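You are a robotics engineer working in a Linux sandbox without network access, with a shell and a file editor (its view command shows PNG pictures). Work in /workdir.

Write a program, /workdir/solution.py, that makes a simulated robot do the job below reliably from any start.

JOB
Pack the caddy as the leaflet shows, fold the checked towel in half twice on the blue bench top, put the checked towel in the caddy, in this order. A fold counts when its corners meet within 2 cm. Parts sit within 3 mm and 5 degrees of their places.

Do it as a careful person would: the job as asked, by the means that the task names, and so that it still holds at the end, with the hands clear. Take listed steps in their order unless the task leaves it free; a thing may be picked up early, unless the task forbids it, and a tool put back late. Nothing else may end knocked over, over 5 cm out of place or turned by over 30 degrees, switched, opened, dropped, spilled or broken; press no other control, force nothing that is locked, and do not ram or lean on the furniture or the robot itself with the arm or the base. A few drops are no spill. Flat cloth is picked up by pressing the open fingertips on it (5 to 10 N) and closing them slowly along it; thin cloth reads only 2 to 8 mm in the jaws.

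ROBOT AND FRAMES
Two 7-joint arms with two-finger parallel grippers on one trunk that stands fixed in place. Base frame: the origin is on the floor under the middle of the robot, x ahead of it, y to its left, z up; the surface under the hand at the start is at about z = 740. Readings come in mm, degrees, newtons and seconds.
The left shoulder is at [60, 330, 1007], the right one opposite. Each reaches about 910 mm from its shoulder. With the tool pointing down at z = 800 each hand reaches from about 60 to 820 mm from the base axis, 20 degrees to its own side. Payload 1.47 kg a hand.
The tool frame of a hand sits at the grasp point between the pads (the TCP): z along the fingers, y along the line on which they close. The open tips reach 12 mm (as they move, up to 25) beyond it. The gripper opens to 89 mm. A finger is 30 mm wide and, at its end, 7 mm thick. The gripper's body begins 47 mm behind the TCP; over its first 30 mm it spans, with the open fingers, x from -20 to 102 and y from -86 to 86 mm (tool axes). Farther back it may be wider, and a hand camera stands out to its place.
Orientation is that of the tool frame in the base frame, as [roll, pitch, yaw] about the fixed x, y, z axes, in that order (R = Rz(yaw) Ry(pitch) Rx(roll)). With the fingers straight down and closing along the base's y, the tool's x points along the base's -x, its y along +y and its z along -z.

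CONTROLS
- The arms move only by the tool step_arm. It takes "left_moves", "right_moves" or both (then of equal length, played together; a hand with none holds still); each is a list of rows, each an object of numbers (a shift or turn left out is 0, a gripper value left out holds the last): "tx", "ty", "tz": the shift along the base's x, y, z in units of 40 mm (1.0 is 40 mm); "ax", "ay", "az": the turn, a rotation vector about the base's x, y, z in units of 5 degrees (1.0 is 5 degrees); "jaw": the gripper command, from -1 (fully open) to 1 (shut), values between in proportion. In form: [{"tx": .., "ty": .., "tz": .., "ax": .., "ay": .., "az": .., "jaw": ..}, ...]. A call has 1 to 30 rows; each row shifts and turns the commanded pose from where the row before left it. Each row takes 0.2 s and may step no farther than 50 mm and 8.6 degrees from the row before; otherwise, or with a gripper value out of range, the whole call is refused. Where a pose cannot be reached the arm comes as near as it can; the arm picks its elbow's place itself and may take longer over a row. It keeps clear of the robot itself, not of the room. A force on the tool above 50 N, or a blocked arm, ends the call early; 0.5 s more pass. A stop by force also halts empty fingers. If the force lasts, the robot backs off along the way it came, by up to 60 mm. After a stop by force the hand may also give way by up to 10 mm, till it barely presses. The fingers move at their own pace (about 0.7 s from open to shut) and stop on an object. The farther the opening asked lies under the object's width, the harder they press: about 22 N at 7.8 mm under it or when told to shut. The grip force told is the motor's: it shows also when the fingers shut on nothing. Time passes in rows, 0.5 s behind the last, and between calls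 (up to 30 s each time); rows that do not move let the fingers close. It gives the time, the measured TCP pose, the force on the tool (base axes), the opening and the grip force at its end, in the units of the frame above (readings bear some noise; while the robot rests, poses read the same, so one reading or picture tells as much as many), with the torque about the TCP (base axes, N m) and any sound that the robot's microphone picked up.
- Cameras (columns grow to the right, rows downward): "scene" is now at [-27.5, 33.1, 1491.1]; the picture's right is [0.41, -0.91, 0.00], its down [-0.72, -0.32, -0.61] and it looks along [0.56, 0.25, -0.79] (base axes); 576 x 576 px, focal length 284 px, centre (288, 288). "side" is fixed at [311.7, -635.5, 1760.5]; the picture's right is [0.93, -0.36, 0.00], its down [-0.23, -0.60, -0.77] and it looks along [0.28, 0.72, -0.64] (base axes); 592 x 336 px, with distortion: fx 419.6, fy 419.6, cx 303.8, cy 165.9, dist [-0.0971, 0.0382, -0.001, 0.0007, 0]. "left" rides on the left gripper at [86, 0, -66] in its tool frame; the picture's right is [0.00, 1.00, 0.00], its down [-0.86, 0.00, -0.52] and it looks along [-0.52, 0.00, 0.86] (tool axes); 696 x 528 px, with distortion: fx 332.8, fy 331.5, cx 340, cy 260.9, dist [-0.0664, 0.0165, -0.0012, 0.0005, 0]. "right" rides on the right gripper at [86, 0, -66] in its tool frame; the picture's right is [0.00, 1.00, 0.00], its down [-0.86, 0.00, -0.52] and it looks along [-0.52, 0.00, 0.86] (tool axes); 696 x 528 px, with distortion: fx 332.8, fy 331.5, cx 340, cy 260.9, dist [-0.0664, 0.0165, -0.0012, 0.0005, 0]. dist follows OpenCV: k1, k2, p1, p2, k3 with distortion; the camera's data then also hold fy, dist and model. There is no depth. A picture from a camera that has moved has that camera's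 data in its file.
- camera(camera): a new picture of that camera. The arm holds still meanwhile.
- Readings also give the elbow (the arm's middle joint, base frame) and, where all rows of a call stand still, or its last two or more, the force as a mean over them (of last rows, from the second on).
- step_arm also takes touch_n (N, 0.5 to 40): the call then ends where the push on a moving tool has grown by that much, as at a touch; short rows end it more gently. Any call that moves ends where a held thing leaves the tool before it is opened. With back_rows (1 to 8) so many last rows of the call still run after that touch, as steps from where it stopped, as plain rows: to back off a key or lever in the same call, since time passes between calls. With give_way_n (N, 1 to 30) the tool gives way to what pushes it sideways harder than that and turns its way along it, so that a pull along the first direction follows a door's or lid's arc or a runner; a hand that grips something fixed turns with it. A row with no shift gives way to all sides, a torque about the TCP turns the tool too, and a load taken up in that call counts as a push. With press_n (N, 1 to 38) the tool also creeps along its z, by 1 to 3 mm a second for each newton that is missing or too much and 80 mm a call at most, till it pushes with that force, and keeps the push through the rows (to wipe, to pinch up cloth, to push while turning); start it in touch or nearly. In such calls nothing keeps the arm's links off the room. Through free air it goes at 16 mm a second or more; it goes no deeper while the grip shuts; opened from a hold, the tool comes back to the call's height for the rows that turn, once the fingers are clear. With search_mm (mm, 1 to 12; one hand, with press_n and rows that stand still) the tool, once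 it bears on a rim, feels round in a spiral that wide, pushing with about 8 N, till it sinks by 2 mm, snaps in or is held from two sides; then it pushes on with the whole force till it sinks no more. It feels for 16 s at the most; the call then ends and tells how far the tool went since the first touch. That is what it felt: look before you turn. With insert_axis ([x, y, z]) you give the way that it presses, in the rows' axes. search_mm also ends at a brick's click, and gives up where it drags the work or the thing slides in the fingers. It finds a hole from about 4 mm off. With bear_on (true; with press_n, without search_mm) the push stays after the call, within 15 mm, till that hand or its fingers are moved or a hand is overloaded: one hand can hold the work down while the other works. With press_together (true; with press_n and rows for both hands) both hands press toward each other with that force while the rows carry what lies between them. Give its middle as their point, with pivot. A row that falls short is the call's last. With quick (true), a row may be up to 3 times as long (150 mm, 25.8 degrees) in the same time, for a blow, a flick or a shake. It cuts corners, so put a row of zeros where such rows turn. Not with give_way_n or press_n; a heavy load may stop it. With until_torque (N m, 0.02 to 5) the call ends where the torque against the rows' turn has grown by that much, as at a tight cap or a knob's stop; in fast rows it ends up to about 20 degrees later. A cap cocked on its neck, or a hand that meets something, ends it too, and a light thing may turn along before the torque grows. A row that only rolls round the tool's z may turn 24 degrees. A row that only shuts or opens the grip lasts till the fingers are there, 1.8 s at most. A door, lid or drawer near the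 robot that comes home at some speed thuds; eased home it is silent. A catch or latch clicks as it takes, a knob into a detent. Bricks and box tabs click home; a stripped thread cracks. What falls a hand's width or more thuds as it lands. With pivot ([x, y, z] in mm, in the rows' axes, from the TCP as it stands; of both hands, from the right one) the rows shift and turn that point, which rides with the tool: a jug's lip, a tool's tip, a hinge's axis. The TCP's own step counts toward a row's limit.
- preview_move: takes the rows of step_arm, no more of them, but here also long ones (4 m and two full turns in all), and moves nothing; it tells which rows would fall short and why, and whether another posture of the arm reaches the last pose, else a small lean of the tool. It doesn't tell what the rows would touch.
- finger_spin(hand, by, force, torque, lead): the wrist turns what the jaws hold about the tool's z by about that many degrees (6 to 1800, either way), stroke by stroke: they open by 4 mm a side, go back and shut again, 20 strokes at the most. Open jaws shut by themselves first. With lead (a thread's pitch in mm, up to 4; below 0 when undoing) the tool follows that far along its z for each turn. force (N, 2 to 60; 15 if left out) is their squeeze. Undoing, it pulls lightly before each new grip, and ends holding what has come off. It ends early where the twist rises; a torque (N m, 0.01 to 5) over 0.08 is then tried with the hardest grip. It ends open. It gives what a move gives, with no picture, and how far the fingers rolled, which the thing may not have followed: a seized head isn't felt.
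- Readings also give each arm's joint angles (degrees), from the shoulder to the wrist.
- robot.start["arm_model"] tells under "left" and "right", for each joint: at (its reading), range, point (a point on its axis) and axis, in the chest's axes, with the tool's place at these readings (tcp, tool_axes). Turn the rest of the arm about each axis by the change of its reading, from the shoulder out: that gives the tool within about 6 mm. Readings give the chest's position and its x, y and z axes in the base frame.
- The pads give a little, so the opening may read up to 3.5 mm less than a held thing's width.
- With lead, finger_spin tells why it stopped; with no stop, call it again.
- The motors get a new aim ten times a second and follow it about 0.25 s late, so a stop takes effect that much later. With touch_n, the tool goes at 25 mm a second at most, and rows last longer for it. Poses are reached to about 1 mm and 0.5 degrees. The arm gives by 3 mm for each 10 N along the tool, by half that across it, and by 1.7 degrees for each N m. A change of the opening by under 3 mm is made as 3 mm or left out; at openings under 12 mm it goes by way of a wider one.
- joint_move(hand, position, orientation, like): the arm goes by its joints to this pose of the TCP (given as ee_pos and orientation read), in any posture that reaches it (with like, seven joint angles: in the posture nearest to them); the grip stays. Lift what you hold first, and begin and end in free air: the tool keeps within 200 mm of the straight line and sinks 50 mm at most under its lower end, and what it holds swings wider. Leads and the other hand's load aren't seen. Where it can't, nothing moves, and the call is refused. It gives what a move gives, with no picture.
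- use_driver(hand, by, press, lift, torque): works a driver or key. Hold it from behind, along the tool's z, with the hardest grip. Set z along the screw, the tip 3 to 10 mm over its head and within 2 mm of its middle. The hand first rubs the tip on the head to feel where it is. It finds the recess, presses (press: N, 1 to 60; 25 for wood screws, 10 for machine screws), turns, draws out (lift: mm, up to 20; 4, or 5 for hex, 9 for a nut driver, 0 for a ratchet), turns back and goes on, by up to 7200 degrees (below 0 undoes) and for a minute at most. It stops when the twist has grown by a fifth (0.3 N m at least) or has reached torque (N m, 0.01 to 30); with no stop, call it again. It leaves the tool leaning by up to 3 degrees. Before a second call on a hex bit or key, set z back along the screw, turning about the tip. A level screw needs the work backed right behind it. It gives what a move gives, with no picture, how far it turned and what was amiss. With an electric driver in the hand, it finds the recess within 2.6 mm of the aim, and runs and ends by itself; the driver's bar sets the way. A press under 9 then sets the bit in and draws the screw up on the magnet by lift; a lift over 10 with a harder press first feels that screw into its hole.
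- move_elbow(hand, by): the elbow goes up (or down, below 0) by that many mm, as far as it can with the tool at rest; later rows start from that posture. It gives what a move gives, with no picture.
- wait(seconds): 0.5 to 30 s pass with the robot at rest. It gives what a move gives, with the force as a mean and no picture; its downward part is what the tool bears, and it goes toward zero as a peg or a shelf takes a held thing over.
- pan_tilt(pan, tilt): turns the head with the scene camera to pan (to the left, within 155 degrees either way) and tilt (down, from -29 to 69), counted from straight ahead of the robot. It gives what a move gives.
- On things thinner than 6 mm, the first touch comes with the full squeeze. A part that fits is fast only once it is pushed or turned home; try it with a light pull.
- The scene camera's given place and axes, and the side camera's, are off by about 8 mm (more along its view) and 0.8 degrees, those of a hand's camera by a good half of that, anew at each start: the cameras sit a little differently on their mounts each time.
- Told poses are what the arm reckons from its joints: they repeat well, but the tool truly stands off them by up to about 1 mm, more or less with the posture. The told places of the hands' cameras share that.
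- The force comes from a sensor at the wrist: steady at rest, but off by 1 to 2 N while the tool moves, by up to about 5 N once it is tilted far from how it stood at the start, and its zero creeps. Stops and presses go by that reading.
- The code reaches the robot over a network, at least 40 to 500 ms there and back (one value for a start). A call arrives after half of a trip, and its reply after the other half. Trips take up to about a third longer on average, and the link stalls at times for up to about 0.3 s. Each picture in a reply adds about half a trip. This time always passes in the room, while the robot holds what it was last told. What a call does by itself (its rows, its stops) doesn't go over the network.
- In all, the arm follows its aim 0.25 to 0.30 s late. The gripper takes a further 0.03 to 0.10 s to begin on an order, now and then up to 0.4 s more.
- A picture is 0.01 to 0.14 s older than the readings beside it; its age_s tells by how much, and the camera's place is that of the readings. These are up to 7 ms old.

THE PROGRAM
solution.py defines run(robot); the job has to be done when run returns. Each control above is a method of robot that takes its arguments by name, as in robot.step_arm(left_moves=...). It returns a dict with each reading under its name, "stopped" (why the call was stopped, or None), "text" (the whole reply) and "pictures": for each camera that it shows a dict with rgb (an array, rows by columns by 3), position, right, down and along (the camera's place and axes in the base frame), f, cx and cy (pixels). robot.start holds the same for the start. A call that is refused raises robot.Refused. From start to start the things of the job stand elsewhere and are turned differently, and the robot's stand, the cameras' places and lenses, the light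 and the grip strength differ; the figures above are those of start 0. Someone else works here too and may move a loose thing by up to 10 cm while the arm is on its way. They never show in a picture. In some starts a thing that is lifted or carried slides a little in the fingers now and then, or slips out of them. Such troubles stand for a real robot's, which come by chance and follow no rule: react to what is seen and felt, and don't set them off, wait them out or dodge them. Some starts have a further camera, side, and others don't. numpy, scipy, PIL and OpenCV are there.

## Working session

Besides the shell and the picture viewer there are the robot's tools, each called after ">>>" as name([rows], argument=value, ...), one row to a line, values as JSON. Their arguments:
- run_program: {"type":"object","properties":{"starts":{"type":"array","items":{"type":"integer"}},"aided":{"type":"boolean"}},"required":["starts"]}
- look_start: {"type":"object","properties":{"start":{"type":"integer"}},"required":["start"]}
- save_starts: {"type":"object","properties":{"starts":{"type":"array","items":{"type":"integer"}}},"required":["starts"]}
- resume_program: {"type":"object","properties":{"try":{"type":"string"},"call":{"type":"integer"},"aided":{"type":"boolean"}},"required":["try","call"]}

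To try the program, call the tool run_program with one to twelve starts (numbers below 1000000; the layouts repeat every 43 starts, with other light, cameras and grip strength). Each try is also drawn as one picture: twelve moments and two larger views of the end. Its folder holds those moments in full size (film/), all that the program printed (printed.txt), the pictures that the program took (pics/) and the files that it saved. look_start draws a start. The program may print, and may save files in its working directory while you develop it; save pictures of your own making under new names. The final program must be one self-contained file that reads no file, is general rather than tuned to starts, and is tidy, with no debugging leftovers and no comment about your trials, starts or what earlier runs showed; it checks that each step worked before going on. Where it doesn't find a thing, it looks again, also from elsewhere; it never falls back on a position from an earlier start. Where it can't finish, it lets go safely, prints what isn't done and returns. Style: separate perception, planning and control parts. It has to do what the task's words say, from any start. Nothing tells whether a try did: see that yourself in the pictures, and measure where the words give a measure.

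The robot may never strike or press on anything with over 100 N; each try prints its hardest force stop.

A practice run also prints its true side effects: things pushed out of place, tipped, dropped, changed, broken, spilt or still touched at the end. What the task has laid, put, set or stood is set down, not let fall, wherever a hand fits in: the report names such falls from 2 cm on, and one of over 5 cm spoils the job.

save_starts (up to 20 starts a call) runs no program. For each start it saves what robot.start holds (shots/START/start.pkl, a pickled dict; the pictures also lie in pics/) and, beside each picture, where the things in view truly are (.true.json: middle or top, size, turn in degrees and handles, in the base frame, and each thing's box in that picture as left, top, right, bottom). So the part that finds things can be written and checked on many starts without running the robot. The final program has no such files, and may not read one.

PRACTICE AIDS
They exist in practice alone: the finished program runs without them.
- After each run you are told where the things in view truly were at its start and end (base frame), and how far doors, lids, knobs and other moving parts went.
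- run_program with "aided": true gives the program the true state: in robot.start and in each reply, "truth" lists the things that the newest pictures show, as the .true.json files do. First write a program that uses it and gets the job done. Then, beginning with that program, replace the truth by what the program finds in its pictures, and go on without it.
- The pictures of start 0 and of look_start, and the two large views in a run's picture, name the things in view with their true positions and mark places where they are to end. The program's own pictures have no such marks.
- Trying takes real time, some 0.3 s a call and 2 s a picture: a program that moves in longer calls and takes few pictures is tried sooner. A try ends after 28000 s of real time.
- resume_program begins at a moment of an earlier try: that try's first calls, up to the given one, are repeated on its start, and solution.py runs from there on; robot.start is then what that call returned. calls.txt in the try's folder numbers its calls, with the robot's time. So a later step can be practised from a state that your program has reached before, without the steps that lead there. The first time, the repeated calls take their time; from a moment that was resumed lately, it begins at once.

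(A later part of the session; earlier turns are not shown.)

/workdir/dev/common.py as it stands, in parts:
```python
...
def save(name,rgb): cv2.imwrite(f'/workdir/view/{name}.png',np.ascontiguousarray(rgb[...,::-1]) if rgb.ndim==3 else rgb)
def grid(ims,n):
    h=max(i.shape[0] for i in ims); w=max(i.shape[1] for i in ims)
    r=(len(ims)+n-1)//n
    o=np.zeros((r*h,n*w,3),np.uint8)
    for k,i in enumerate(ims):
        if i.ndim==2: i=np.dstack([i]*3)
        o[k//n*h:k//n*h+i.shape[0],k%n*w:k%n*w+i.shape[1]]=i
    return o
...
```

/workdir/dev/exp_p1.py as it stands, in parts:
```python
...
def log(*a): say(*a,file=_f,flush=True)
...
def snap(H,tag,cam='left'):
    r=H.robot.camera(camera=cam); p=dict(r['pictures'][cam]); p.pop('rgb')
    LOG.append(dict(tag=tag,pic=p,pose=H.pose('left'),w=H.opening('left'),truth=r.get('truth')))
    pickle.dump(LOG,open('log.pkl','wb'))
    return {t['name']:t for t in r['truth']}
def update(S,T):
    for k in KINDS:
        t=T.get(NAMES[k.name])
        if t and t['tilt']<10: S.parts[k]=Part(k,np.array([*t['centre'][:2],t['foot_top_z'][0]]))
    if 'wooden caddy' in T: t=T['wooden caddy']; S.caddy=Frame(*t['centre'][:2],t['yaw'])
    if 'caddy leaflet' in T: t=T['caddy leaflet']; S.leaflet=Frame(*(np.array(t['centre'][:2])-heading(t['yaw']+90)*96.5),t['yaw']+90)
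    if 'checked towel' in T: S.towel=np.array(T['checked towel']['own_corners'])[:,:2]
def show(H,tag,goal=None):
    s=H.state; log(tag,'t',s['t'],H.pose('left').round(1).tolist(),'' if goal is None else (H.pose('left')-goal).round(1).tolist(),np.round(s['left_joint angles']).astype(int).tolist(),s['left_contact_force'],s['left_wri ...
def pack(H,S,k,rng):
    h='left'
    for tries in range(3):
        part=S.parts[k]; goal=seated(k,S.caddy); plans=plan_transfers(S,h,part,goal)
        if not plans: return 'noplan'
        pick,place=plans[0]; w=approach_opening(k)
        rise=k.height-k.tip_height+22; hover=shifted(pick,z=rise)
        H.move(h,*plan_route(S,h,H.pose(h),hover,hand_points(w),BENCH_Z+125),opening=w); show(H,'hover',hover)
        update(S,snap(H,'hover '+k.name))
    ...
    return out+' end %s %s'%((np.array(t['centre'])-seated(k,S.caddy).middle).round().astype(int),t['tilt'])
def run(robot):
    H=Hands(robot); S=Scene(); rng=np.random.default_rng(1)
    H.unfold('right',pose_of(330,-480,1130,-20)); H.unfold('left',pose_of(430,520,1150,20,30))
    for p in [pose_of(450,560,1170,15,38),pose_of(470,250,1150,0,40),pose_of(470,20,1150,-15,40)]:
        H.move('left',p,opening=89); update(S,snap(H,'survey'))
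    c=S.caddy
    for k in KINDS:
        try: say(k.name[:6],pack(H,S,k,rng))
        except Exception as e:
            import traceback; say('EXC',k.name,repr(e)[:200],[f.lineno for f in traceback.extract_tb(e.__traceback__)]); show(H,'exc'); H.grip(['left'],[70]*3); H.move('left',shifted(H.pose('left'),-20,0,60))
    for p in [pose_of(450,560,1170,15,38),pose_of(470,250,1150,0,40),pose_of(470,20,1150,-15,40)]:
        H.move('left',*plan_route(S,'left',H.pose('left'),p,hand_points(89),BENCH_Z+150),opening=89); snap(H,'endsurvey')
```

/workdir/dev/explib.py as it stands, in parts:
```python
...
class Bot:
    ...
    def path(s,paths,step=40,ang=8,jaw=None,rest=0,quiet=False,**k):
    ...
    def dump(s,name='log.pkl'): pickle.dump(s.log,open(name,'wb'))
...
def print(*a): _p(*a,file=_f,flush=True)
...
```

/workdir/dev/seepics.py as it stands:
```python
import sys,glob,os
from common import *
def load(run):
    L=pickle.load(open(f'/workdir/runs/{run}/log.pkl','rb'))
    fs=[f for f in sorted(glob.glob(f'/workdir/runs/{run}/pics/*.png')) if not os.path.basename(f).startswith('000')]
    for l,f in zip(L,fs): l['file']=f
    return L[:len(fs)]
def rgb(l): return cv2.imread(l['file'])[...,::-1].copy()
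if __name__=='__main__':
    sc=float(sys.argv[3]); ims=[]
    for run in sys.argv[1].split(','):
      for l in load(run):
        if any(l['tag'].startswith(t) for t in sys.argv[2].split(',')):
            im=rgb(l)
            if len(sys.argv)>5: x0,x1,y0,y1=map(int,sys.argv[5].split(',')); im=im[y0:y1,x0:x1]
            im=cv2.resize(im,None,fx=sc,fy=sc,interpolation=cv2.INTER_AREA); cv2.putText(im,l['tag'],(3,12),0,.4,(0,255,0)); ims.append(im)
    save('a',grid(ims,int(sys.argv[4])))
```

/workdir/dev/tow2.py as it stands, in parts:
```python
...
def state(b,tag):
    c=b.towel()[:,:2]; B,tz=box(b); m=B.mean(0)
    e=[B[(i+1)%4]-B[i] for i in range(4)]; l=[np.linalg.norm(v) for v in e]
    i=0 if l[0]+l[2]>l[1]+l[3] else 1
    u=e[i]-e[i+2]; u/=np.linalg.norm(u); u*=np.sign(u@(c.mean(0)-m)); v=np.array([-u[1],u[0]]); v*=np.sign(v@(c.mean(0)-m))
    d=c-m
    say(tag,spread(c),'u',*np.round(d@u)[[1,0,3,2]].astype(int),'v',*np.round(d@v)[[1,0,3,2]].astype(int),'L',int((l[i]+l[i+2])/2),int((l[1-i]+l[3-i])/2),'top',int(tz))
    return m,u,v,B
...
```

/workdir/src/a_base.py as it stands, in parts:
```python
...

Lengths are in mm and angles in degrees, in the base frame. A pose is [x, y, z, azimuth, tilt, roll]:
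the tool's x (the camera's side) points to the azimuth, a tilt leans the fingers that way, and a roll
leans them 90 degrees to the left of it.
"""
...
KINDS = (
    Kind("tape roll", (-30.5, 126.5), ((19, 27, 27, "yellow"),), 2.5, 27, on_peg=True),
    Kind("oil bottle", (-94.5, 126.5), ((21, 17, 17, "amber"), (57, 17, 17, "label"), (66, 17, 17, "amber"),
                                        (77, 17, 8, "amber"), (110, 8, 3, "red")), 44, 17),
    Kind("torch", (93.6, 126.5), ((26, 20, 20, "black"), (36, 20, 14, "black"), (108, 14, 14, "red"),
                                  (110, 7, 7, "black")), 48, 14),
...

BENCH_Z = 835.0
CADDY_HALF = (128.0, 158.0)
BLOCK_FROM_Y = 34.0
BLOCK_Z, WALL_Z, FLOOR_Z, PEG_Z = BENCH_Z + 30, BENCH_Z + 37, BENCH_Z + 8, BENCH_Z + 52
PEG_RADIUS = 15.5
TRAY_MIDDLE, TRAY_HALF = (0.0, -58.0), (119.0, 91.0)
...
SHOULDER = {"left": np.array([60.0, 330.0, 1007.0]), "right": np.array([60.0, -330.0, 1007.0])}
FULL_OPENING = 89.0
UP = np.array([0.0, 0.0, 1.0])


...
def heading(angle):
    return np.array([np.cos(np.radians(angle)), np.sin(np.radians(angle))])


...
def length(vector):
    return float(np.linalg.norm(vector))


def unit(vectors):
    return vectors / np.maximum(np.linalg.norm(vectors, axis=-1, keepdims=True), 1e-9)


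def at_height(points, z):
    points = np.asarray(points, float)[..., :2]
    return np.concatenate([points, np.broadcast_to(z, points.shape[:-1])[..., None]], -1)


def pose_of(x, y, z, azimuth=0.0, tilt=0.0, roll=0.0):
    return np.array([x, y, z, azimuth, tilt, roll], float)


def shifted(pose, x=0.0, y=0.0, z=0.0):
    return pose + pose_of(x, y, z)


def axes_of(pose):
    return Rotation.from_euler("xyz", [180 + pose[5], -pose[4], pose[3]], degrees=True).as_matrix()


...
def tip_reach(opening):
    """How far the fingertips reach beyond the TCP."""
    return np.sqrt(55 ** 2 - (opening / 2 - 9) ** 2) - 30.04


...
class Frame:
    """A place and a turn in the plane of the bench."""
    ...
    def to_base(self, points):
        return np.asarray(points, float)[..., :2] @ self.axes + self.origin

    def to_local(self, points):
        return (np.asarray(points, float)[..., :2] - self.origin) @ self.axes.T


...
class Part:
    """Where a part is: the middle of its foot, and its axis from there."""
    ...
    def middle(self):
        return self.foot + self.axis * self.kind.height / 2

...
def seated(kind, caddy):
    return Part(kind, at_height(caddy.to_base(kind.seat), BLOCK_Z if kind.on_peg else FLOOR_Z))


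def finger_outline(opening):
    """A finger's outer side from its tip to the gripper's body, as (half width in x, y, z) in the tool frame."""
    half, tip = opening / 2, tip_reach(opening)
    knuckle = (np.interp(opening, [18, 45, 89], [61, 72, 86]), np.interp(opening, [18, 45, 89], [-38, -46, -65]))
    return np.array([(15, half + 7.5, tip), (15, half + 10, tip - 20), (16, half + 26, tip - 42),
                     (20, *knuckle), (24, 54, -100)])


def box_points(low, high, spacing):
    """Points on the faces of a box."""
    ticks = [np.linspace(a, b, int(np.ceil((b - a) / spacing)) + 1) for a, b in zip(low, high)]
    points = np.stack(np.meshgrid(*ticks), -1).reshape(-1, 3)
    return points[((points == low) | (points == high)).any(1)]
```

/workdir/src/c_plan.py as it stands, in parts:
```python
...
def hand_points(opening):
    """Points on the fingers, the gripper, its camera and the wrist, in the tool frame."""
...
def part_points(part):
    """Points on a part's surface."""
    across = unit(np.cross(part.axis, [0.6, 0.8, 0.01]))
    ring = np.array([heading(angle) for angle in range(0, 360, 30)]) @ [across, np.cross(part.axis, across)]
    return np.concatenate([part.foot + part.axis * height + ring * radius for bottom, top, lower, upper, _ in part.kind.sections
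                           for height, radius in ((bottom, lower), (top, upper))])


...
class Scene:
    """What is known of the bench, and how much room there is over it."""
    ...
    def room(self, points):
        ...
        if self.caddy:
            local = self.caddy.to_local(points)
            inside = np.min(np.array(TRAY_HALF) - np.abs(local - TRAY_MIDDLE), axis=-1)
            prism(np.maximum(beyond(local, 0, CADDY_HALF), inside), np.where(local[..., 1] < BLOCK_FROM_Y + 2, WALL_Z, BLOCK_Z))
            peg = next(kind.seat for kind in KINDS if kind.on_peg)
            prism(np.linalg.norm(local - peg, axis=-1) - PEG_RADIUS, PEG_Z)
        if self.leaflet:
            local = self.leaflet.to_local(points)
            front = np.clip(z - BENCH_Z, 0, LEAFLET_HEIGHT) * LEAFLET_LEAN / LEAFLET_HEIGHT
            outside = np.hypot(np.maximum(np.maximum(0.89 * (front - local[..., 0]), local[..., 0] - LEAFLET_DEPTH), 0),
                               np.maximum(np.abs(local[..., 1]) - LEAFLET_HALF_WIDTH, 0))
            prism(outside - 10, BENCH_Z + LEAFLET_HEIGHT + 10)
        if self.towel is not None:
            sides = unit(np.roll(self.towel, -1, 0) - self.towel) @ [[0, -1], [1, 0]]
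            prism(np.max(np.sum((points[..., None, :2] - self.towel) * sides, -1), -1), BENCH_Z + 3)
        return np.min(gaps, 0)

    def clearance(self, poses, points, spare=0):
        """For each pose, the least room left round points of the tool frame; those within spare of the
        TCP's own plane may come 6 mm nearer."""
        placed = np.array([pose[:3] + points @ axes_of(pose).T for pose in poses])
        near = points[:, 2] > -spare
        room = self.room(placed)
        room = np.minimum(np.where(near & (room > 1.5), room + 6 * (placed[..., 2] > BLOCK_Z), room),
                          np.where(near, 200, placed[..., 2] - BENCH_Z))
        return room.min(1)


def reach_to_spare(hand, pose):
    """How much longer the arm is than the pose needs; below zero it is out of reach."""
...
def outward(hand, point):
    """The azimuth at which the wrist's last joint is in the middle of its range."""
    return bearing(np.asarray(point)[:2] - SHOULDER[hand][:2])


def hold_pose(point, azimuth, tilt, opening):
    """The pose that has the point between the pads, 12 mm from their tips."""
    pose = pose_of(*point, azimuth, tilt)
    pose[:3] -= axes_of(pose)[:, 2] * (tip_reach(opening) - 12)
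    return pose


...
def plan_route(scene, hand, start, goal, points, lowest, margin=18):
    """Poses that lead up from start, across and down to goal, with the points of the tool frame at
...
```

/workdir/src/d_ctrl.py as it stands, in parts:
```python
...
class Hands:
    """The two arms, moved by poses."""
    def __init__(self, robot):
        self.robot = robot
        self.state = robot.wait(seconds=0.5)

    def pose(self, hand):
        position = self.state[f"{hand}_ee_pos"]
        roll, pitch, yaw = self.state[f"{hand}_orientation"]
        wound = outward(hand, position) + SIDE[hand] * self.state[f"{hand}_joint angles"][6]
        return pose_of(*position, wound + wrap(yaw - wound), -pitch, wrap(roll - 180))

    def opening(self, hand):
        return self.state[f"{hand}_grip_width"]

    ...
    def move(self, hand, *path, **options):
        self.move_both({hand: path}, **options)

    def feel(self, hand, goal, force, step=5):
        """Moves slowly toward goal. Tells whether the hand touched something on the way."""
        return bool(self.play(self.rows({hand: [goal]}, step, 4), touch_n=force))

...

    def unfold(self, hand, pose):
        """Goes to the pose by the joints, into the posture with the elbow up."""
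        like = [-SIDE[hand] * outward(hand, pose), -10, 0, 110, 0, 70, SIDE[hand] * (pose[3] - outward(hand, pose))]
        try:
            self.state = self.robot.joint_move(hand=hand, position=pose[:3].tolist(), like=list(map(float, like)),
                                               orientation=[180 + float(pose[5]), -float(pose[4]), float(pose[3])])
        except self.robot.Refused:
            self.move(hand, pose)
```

View /workdir/view/a.png

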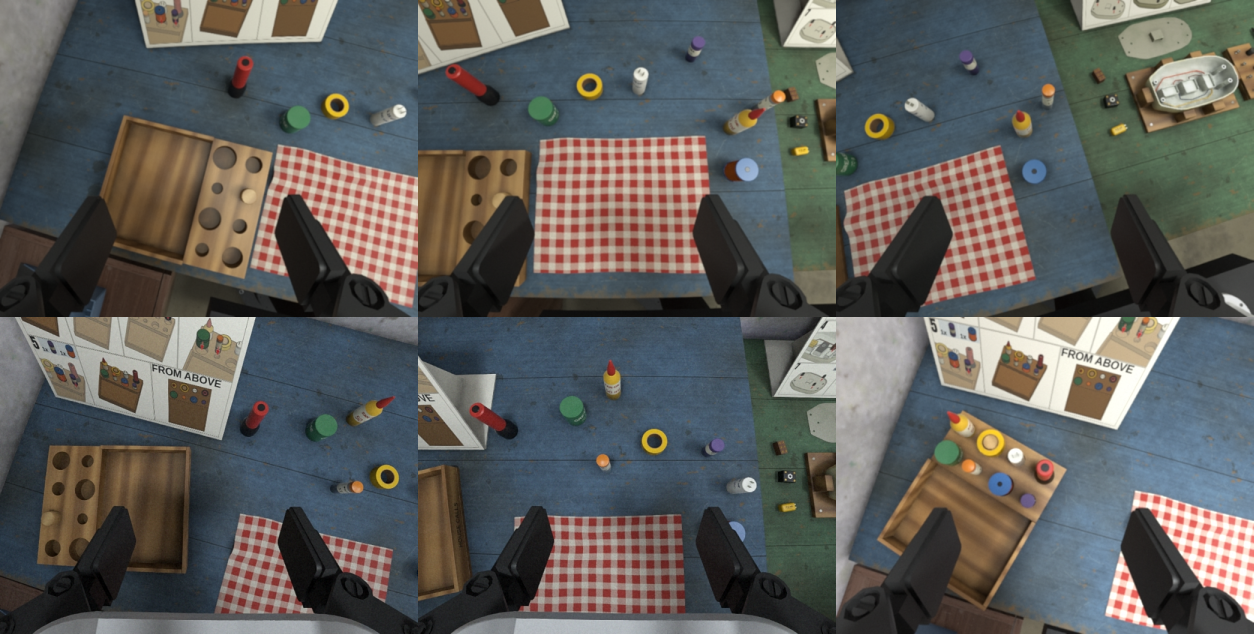

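```bash
cd /workdir/src; python - <<'E'
s=open('a_base.py').read()
s=s.replace('''Lengths are in mm and angles in degrees, in the base frame. A pose is [x, y, z, azimuth, tilt, roll]:
the tool's x (the camera's side) points to the azimuth, a tilt leans the fingers that way, and a roll
leans them 90 degrees to the left of it.''','''Lengths are in mm and angles in degrees, along the base's axes, but heights count from the bench top.
A pose is [x, y, z, azimuth, tilt, roll]: the tool's x (the camera's side) points to the azimuth, a
tilt leans the fingers that way, and a roll leans them 90 degrees to the left of it.''')
s=s.replace("BENCH_Z = 835.0\n","USUAL_BENCH_HEIGHT = 835.0\n").replace("BENCH_Z + 30, BENCH_Z + 37, BENCH_Z + 8, BENCH_Z + 52","30.0, 37.0, 8.0, 52.0")
s=s.replace("1007.0","172.0")
open('a_base.py','w').write(s)
s=open('c_plan.py').read()
s=s.replace("z - BENCH_Z","z").replace("BENCH_Z + ","").replace("placed[..., 2] - BENCH_Z","placed[..., 2]")
open('c_plan.py','w').write(s)
E
cat > b1_view.py <<'E'
# ======================================================================================
# Perception: pictures
# ======================================================================================

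class View:
    """A picture of the left hand's camera, rid of its distortion, with the hand's pose and opening."""

    def __init__(self, picture, pose, opening, level, mount, gains):
        self.lens = np.array([[picture["f"], 0, picture["cx"]], [0, picture.get("fy", picture["f"]), picture["cy"]], [0, 0, 1]])
        self.size = picture["rgb"].shape[1::-1]
        maps = cv2.initUndistortRectifyMap(self.lens, np.array(picture.get("dist", np.zeros(5)), float), None,
                                           self.lens, self.size, cv2.CV_32FC1)
        self.rgb = cv2.GaussianBlur(cv2.remap(picture["rgb"].astype(np.float32), *maps, cv2.INTER_CUBIC,
                                              borderMode=cv2.BORDER_REPLICATE), (0, 0), 0.7).clip(0, 255)
        self.told_position = np.array(picture["position"]) - UP * level
        self.told_axes = Rotation.from_matrix(np.column_stack([picture[axis] for axis in ("right", "down", "along")])).as_matrix()
        self.pose, self.opening, self.gains = pose, opening, gains
        self.likenesses = {}
        self.remount(np.zeros(6) if mount is None else mount)
        self.free = self.beside_hand(24 if mount is None else 4)

    def remount(self, mount):
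        """Corrects the camera's told place by a shift and a turn in its own axes."""
        self.position = self.told_position + self.told_axes @ mount[:3]
        self.axes = self.told_axes @ Rotation.from_rotvec(mount[3:6], degrees=True).as_matrix()

    def project(self, points):
        seen = (np.asarray(points) - self.position) @ self.axes @ self.lens.T
        return np.clip(seen[..., :2] / np.maximum(seen[..., 2:], 1.0), -4000, 4000)

    def on_plane(self, pixels, z):
        rays = at_height(pixels, 1.0) @ np.linalg.inv(self.lens).T @ self.axes.T
        return self.position + rays * ((z - self.position[2]) / np.minimum(rays[..., 2:], -0.05))

    def sample(self, image, pixels):
        """The image's values at the pixels, and zero outside it."""
        flat = np.asarray(pixels, np.float32).reshape(-1, 2)
        padded = np.concatenate([flat, np.zeros((-len(flat) % 512 or 512, 2), np.float32)]).reshape(-1, 512, 2)
        values = cv2.remap(image, padded, None, cv2.INTER_LINEAR)
        return values.reshape(-1, *image.shape[2:])[:len(flat)].reshape(*pixels.shape[:-1], *image.shape[2:])

    def blank(self, value=0.0):
        return np.full(self.size[::-1], value, np.float32)

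    def paint(self, image, points, value, grow=0):
        """Fills the outline of the points' convex hull."""
        hull = cv2.convexHull(np.round(self.project(points) * 8).astype(np.int32))
        cv2.fillConvexPoly(image, hull, value, shift=3)
        if grow:
            cv2.polylines(image, [hull], True, value, 2 * grow, shift=3)
        return image

    def beside_hand(self, grow):
        """One where the picture shows something other than the hand itself."""
        free = self.blank(1.0)
        outline, axes = finger_outline(self.opening), axes_of(self.pose)
        inner = np.interp(outline[:, 2], [-47, tip_reach(self.opening) - 40], [5, self.opening / 2])
        for side in (-1, 1):
            rings = [[(across * x, side * edge, z) for across in (-1, 1) for edge in (y, inside)]
                     for (x, y, z), inside in zip(outline, inner)]
            for ring, following in zip(rings, rings[1:]):
                self.paint(free, self.pose[:3] + np.array(ring + following) @ axes.T, 0.0, grow)
        self.paint(free, self.pose[:3] + box_points((-22, -52, -70), (22, 52, -47), 200) @ axes.T, 0.0, grow)
        free[[0, 1, -2, -1]] = free[:, [0, 1, -2, -1]] = 0
        return free

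    def likeness(self, colour):
        """How much each pixel has the colour, from 0 to 1."""
        if colour not in self.likenesses:
            if "shades" not in self.likenesses:
                self.likenesses["shades"] = cv2.cvtColor(self.rgb * self.gains.astype(np.float32) + 3, cv2.COLOR_RGB2HSV)
            self.likenesses[colour] = colour_likeness(self.likenesses["shades"], colour)
        return self.likenesses[colour]

    def from_above(self, image, frame, half, z, scale):
        """The image laid on a level plane round the frame; rows run along its x, columns along its y."""
        xs, ys = (np.arange(-extent, extent + scale / 2, scale) for extent in half)
        return self.sample(image, self.project(at_height(frame.to_base(np.stack(np.meshgrid(xs, ys, indexing="ij"), -1)), z)))


def find_edges(view, image, free, points, across, span):
    """Where the image falls most steeply within span pixels of each point, going across.
    Gives those pixels, the edge's normals in the picture and which of them were found."""
    pixels = view.project(points)
    along = unit(view.project(points + np.cross(across, UP)) - pixels)
    normals = along @ [[0, 1], [-1, 0]]
    normals *= np.sign(np.sum(normals * (view.project(points + across) - pixels), 1))[:, None]
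    offsets = np.arange(-span - 1.5, span + 1.6, 0.5)
    lines = pixels[:, None] + offsets[:, None] * normals[:, None]
    values = sum(view.sample(image, lines + slide * along[:, None]) for slide in (-1.5, 0, 1.5)) / 3
    falls = values[:, :-4] - values[:, 4:]
    best = np.clip(np.argmax(falls * (1 - 0.3 * (offsets[2:-2] / span) ** 2), 1), 1, falls.shape[1] - 2)
    before, peak, after = (falls[np.arange(len(points)), best + k] for k in (-1, 0, 1))
    fine = np.clip(0.5 * (before - after) / np.minimum(before - 2 * peak + after, -1e-6), -1, 1)
    visible = view.sample(free, lines).min(1) > 0.99
    found = visible & (peak > 5) & (peak >= before) & (peak >= after)
    return pixels + (offsets[2:-2][best] + 0.5 * fine)[:, None] * normals, normals, found, visible


E
cat > b2_caddy.py <<'E'
# ======================================================================================
# Perception: the caddy, and the camera's place on the hand
# ======================================================================================

def caddy_edges(view, caddy, parts):
    """The caddy's edges as (points, ways across them, the image that falls that way), in its own frame."""
    ring = np.array([heading(angle) for angle in range(0, 360, 10)])
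    empty = [kind for kind in KINDS if not kind.on_peg and not (kind in parts and is_in_seat(parts[kind], caddy, 12))]
    rims = [at_height(np.array(kind.seat) + ring * (kind.radius + HOLE_PLAY), BLOCK_Z) for kind in empty]
    eye = caddy.to_local(view.position)
    sides, outwards = [], []
    for axis in (0, 1):
        for sign in (-1, 1):
            points = np.zeros((24, 3))
            points[:, axis] = sign * CADDY_HALF[axis]
            points[:, 1 - axis] = np.linspace(-0.92, 0.92, 24) * CADDY_HALF[1 - axis]
            if sign * eye[axis] < CADDY_HALF[axis]:
                points[:, 2] = np.where(points[:, 1] < BLOCK_FROM_Y, WALL_Z, BLOCK_Z)
            sides.append(points)
            outwards.append(np.tile(sign * np.eye(3)[axis], (24, 1)))
    edges = [(np.concatenate(sides), np.concatenate(outwards), view.rgb[..., 0] - view.rgb[..., 2])]
    if rims:
        edges.append((np.concatenate(rims), np.tile(at_height(-ring, 0), (len(rims), 1)), view.rgb[..., 0].copy()))
    return edges


def is_in_seat(part, caddy, tolerance):
    return length(part.foot - seated(part.kind, caddy).foot) < tolerance and part.lean < 15


def beside_parts(view, parts, grow=3):
    free = view.free.copy()
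    for part in parts:
        view.paint(free, part_points(part), 0.0, grow)
    return free


def fit_caddy(views, caddy, parts, spans, mount=None):
    """Fits the caddy's edges to the pictures; given a mount, also the camera's place on the hand.
    Gives the caddy, how much higher it seems than it should, the mount and the share of edges that fit."""
    values = np.concatenate([[caddy.x, caddy.y, caddy.yaw, 0], [] if mount is None else mount])
    frees = [beside_parts(view, parts.values()) for view in views]
    edges = [caddy_edges(view, caddy, parts) for view in views]
    trust = np.array([0, 0, 0, 0.3] if mount is None else [0, 0, 0, 0, 0.1, 0.1, 0.1, 1, 1, 1])

    def place(values, points):
        if mount is not None:
            for view in views:
                view.remount(values[4:])
        return at_height(Frame(*values[:3]).to_base(points), points[:, 2] + values[3])

    def misses(values, matches):
        return np.concatenate([np.sum((view.project(place(values, points)) - pixels) * normals, 1)
                               for view, points, pixels, normals in matches] + [values * trust])

    for span in spans:
        matches, in_sight = [], 0
        for view, free, view_edges in zip(views, frees, edges):
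            for points, across, image in view_edges:
                across = at_height(across[:, :2] @ Frame(*values[:3]).axes, 0)
                pixels, normals, found, visible = find_edges(view, image, free, place(values, points), across, span)
                matches.append((view, points[found], pixels[found], normals[found]))
                in_sight += visible.sum()
        values = least_squares(misses, values, args=(matches,), loss="cauchy", f_scale=max(0.5, span / 6), max_nfev=12).x
    fitting = np.sum(np.abs(misses(values, matches)[:-len(values)]) < 1.2)
    return Frame(*values[:3]), values[3], values[4:], fitting / max(in_sight, 30)


E
cat > ../dev/pl.py <<'E'
from seepics import *
import time
SRC=['a_base','b1_view','b2_caddy','b3_parts','b4_bench','c_plan']
for f in SRC:
    if os.path.exists(f'/workdir/src/{f}.py'): exec(compile(open(f'/workdir/src/{f}.py').read(),f,'exec'))
NAMES={'tape roll':'tape roll','oil bottle':'oil bottle','torch':'pocket torch','capacitor':'round capacitor','solder tube':'solder tube','grease tin':'grease tin','fuse tube':'fuse tube','wire reel':'copper wire reel'}
def mkview(l,mount=None,gains=np.ones(3),level=835):
    p=dict(l['pic']); p['rgb']=rgb(l); return View(p,l['pose']-[0,0,level if l['pose'][2]>600 else 0,0,0,0],l['w'],level,mount,gains)
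def tr(l): return {t['name']:t for t in l['truth']}
def tparts(l):
    T=tr(l); return {k:Part(k,np.array([*T[NAMES[k.name]]['centre'][:2],T[NAMES[k.name]]['centre'][2]-835-k.height/2])) for k in KINDS if NAMES[k.name] in T and T[NAMES[k.name]]['tilt']<10}
def tcaddy(l): t=tr(l)['wooden caddy']; return Frame(*t['centre'][:2],t['yaw'])
def draw(v,im,pts,col=(0,255,0)):
    for u in v.project(pts): cv2.circle(im,tuple(np.round(u*8).astype(int)),4,col,-1,cv2.LINE_AA,3)
E
sed -i 's/^PEG_RADIUS = 15.5/PEG_RADIUS, HOLE_PLAY = 15.5, 0.5/' a_base.py
cd ../dev; cat > t_cad.py <<'E'
from pl import *
M={}
for run in ['021_start%d'%s for s in (0,2,5,8,21,30)]:
    L=load(run); ls=[L[0],L[1]]+[l for l in L if l['tag'] in('above tape roll',)]+[l for l in L if l['tag'].startswith('hover') and 'wooden caddy' in tr(l)][:1]
    c=tcaddy(L[0]); t0=time.time()
    vs=[mkview(l) for l in ls[:1]]; c1,dz,m,q=fit_caddy(vs,c,{},(14,10,6,3),np.zeros(6))
    # later pictures: the caddy may have shifted, so use those with the same truth
    ls=[l for l in L if 'wooden caddy' in tr(l) and tcaddy(l)==c and l['tag'][:4] in('surv','abov','afte')][:5]
    vs=[mkview(l) for l in ls]; P={}
    c1,dz,m,q=fit_caddy(vs,c,P,(20,14,10,6,3,2),np.zeros(6)); M[run]=m
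    print(run,len(vs),np.round([c1.x-c.x,c1.y-c.y,c1.yaw-c.yaw,dz],1),m.round(2),round(q,2),round(time.time()-t0,1))
pickle.dump(M,open('mounts.pkl','wb'))
ims=[]
for l in [ls[0],ls[2]]:
    v=mkview(l,m); im=(v.rgb*(.6+.4*v.free[...,None])+[0,0,60]*(1-v.free[...,None])).clip(0,255).astype(np.uint8)
    for p,a,_ in caddy_edges(v,c1,{}): draw(v,im,at_height(c1.to_base(p),p[:,2]+dz))
    ims.append(im)
save('a',grid(ims,2))
E
python t_cad.py
```

```text
021_start0 4 [-0.5  9.8  0.4  1.8] [-2.92  0.89  4.04  0.19 -0.27  0.13] 0.69 0.5
021_start2 5 [ 0.7 -1.  -0.8  0.4] [-0.28  4.01  1.52 -0.62 -0.23  0.34] 0.59 0.6
021_start5 5 [ 12.2 -12.9  -0.6 -16.2] [16.93 -1.39 10.21 -0.   -0.71  0.34] 0.73 0.6
021_start8 5 [-1.   1.7 -0.3  0.4] [-1.53  0.45 -9.27  0.28 -0.02  0.06] 0.82 0.6
021_start21 4 [-2.7  7.2  0.2 -0.1] [-9.21  1.75  4.66 -0.25  0.24 -0.62] 0.7 0.5
021_start30 5 [ 0.1 -0.2  0.2 -0.6] [ 1.26 -1.66  4.91  0.03 -0.18 -0.38] 0.77 0.6
```

View /workdir/view/a.png

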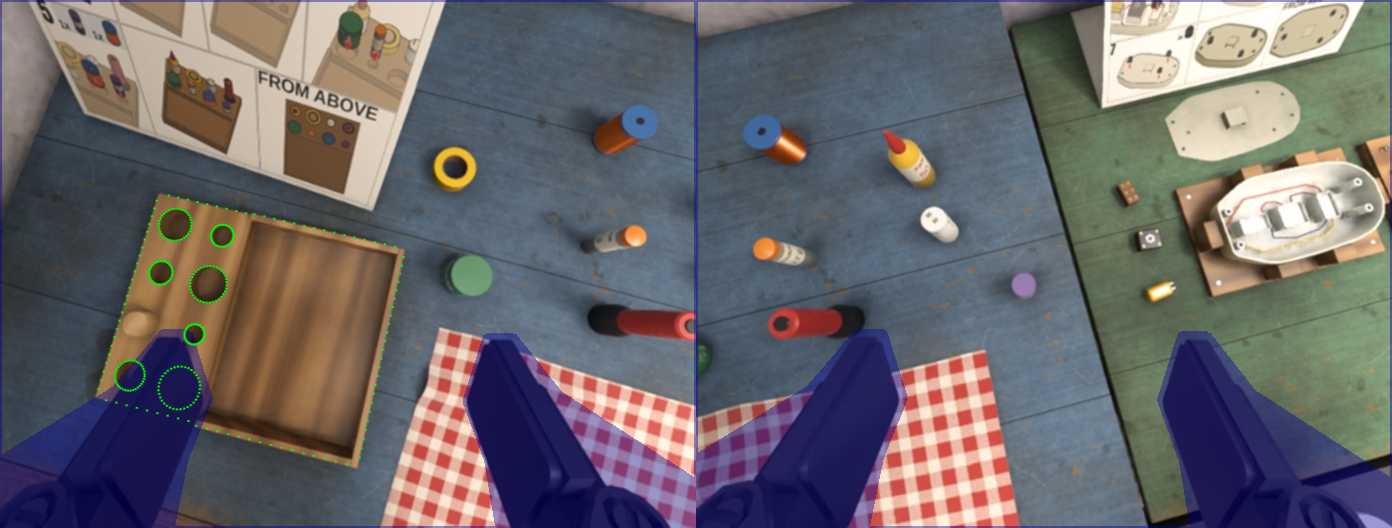

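```bash
cd /workdir/src; python - <<'E'
s=open('d_ctrl.py').read()
s=s.replace('''        self.state = robot.wait(seconds=0.5)
''','''        self.level = USUAL_BENCH_HEIGHT
        self.state = robot.wait(seconds=0.5)
''').replace('''position = self.state[f"{hand}_ee_pos"]''','''position = self.state[f"{hand}_ee_pos"] - UP * self.level''')
s=s[:s.index("    def unfold")]+'''    def raise_elbow(self, hand):
        """Brings the elbow back over the arm if it has drifted to the side."""
        pose = self.pose(hand)
        line = unit(pose[:3] - 247 * axes_of(pose)[:, 2] - SHOULDER[hand])
        elbow = self.state[f"{hand}_elbow"] - UP * self.level - SHOULDER[hand]
        elbow, top = elbow - line * (elbow @ line), unit(UP - line * line[2])
        missing = (length(elbow) - elbow @ top) * top[2]
        if missing > 25:
            try:
                self.state = self.robot.move_elbow(hand=hand, by=float(missing - 5))
            except self.robot.Refused:
                pass


'''
open('d_ctrl.py','w').write(s)
s=open('c_plan.py').read()
s=s.replace('''def hold_pose(''','''def look_pose(target, azimuth, tilt, distance):
    """The pose from which the hand's camera sees the target a little above the picture's middle."""
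    pose = pose_of(0, 0, 0, azimuth, tilt)
    pose[:3] = target - axes_of(pose) @ (CAMERA_IN_HAND + distance * np.array([-0.36, 0, 0.933]))
    return pose


def hold_pose(''',1)
open('c_plan.py','w').write(s)
s=open('a_base.py').read()
s=s.replace("FULL_OPENING = 89.0\n","FULL_OPENING = 89.0\nCAMERA_IN_HAND = np.array([86.0, 0.0, -66.0])\n")
open('a_base.py','w').write(s)
s=open('../dev/exp_p1.py').read()
s=s[:s.index('def pack')].replace("t['foot_top_z'][0]","t['foot_top_z'][0]-835")+'''
def run(robot):
    H=Hands(robot); S=Scene(); h='left'
    p=H.pose('right'); H.move('right',pose_of(330,-480,300,p[3]),pose_of(330,-480,300,-20)); log(H.state['right_joint angles'],H.state['right_elbow'])
    for p in [pose_of(400,620,345,25,36),pose_of(450,300,325,0,40),pose_of(430,20,325,-15,36)]:
        H.move('left',p,opening=89); update(S,snap(H,'survey')); show(H,'s'); e=H.state['left_elbow']; H.raise_elbow(h); log(e,H.state['left_elbow'],H.state['t'])
    c=at_height(S.caddy.to_base((0,90)),30)
    for da,t,d in [(-95,0,230),(0,35,230),(95,0,230),(150,15,260)]:
        p=look_pose(c,outward(h,c)+da,t,d)
        try: H.move(h,*plan_route(S,h,H.pose(h),p,hand_points(89),130)); snap(H,'calib'); show(H,'c')
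        except Trouble as e: say(da,e,reach_to_spare(h,p))
    p=hold_pose(at_height(S.caddy.to_base(TRAY_MIDDLE),8+12),outward(h,c),0,40)
    H.move(h,*plan_route(S,h,H.pose(h),shifted(p,z=8),hand_points(40),130),opening=40); H.feel(h,shifted(p,z=-8),2,2); say('floor',(H.pose(h)-p)[2].round(1),H.state['left_contact_force'][2],H.state['right_joint angles'])
    H.move(h,shifted(p,z=60))
'''
open('../dev/exp_p2.py','w').write(s)
E
cat a_base.py c_plan.py d_ctrl.py ../dev/exp_p2.py > ../solution.py
```

```text
(no output)
```

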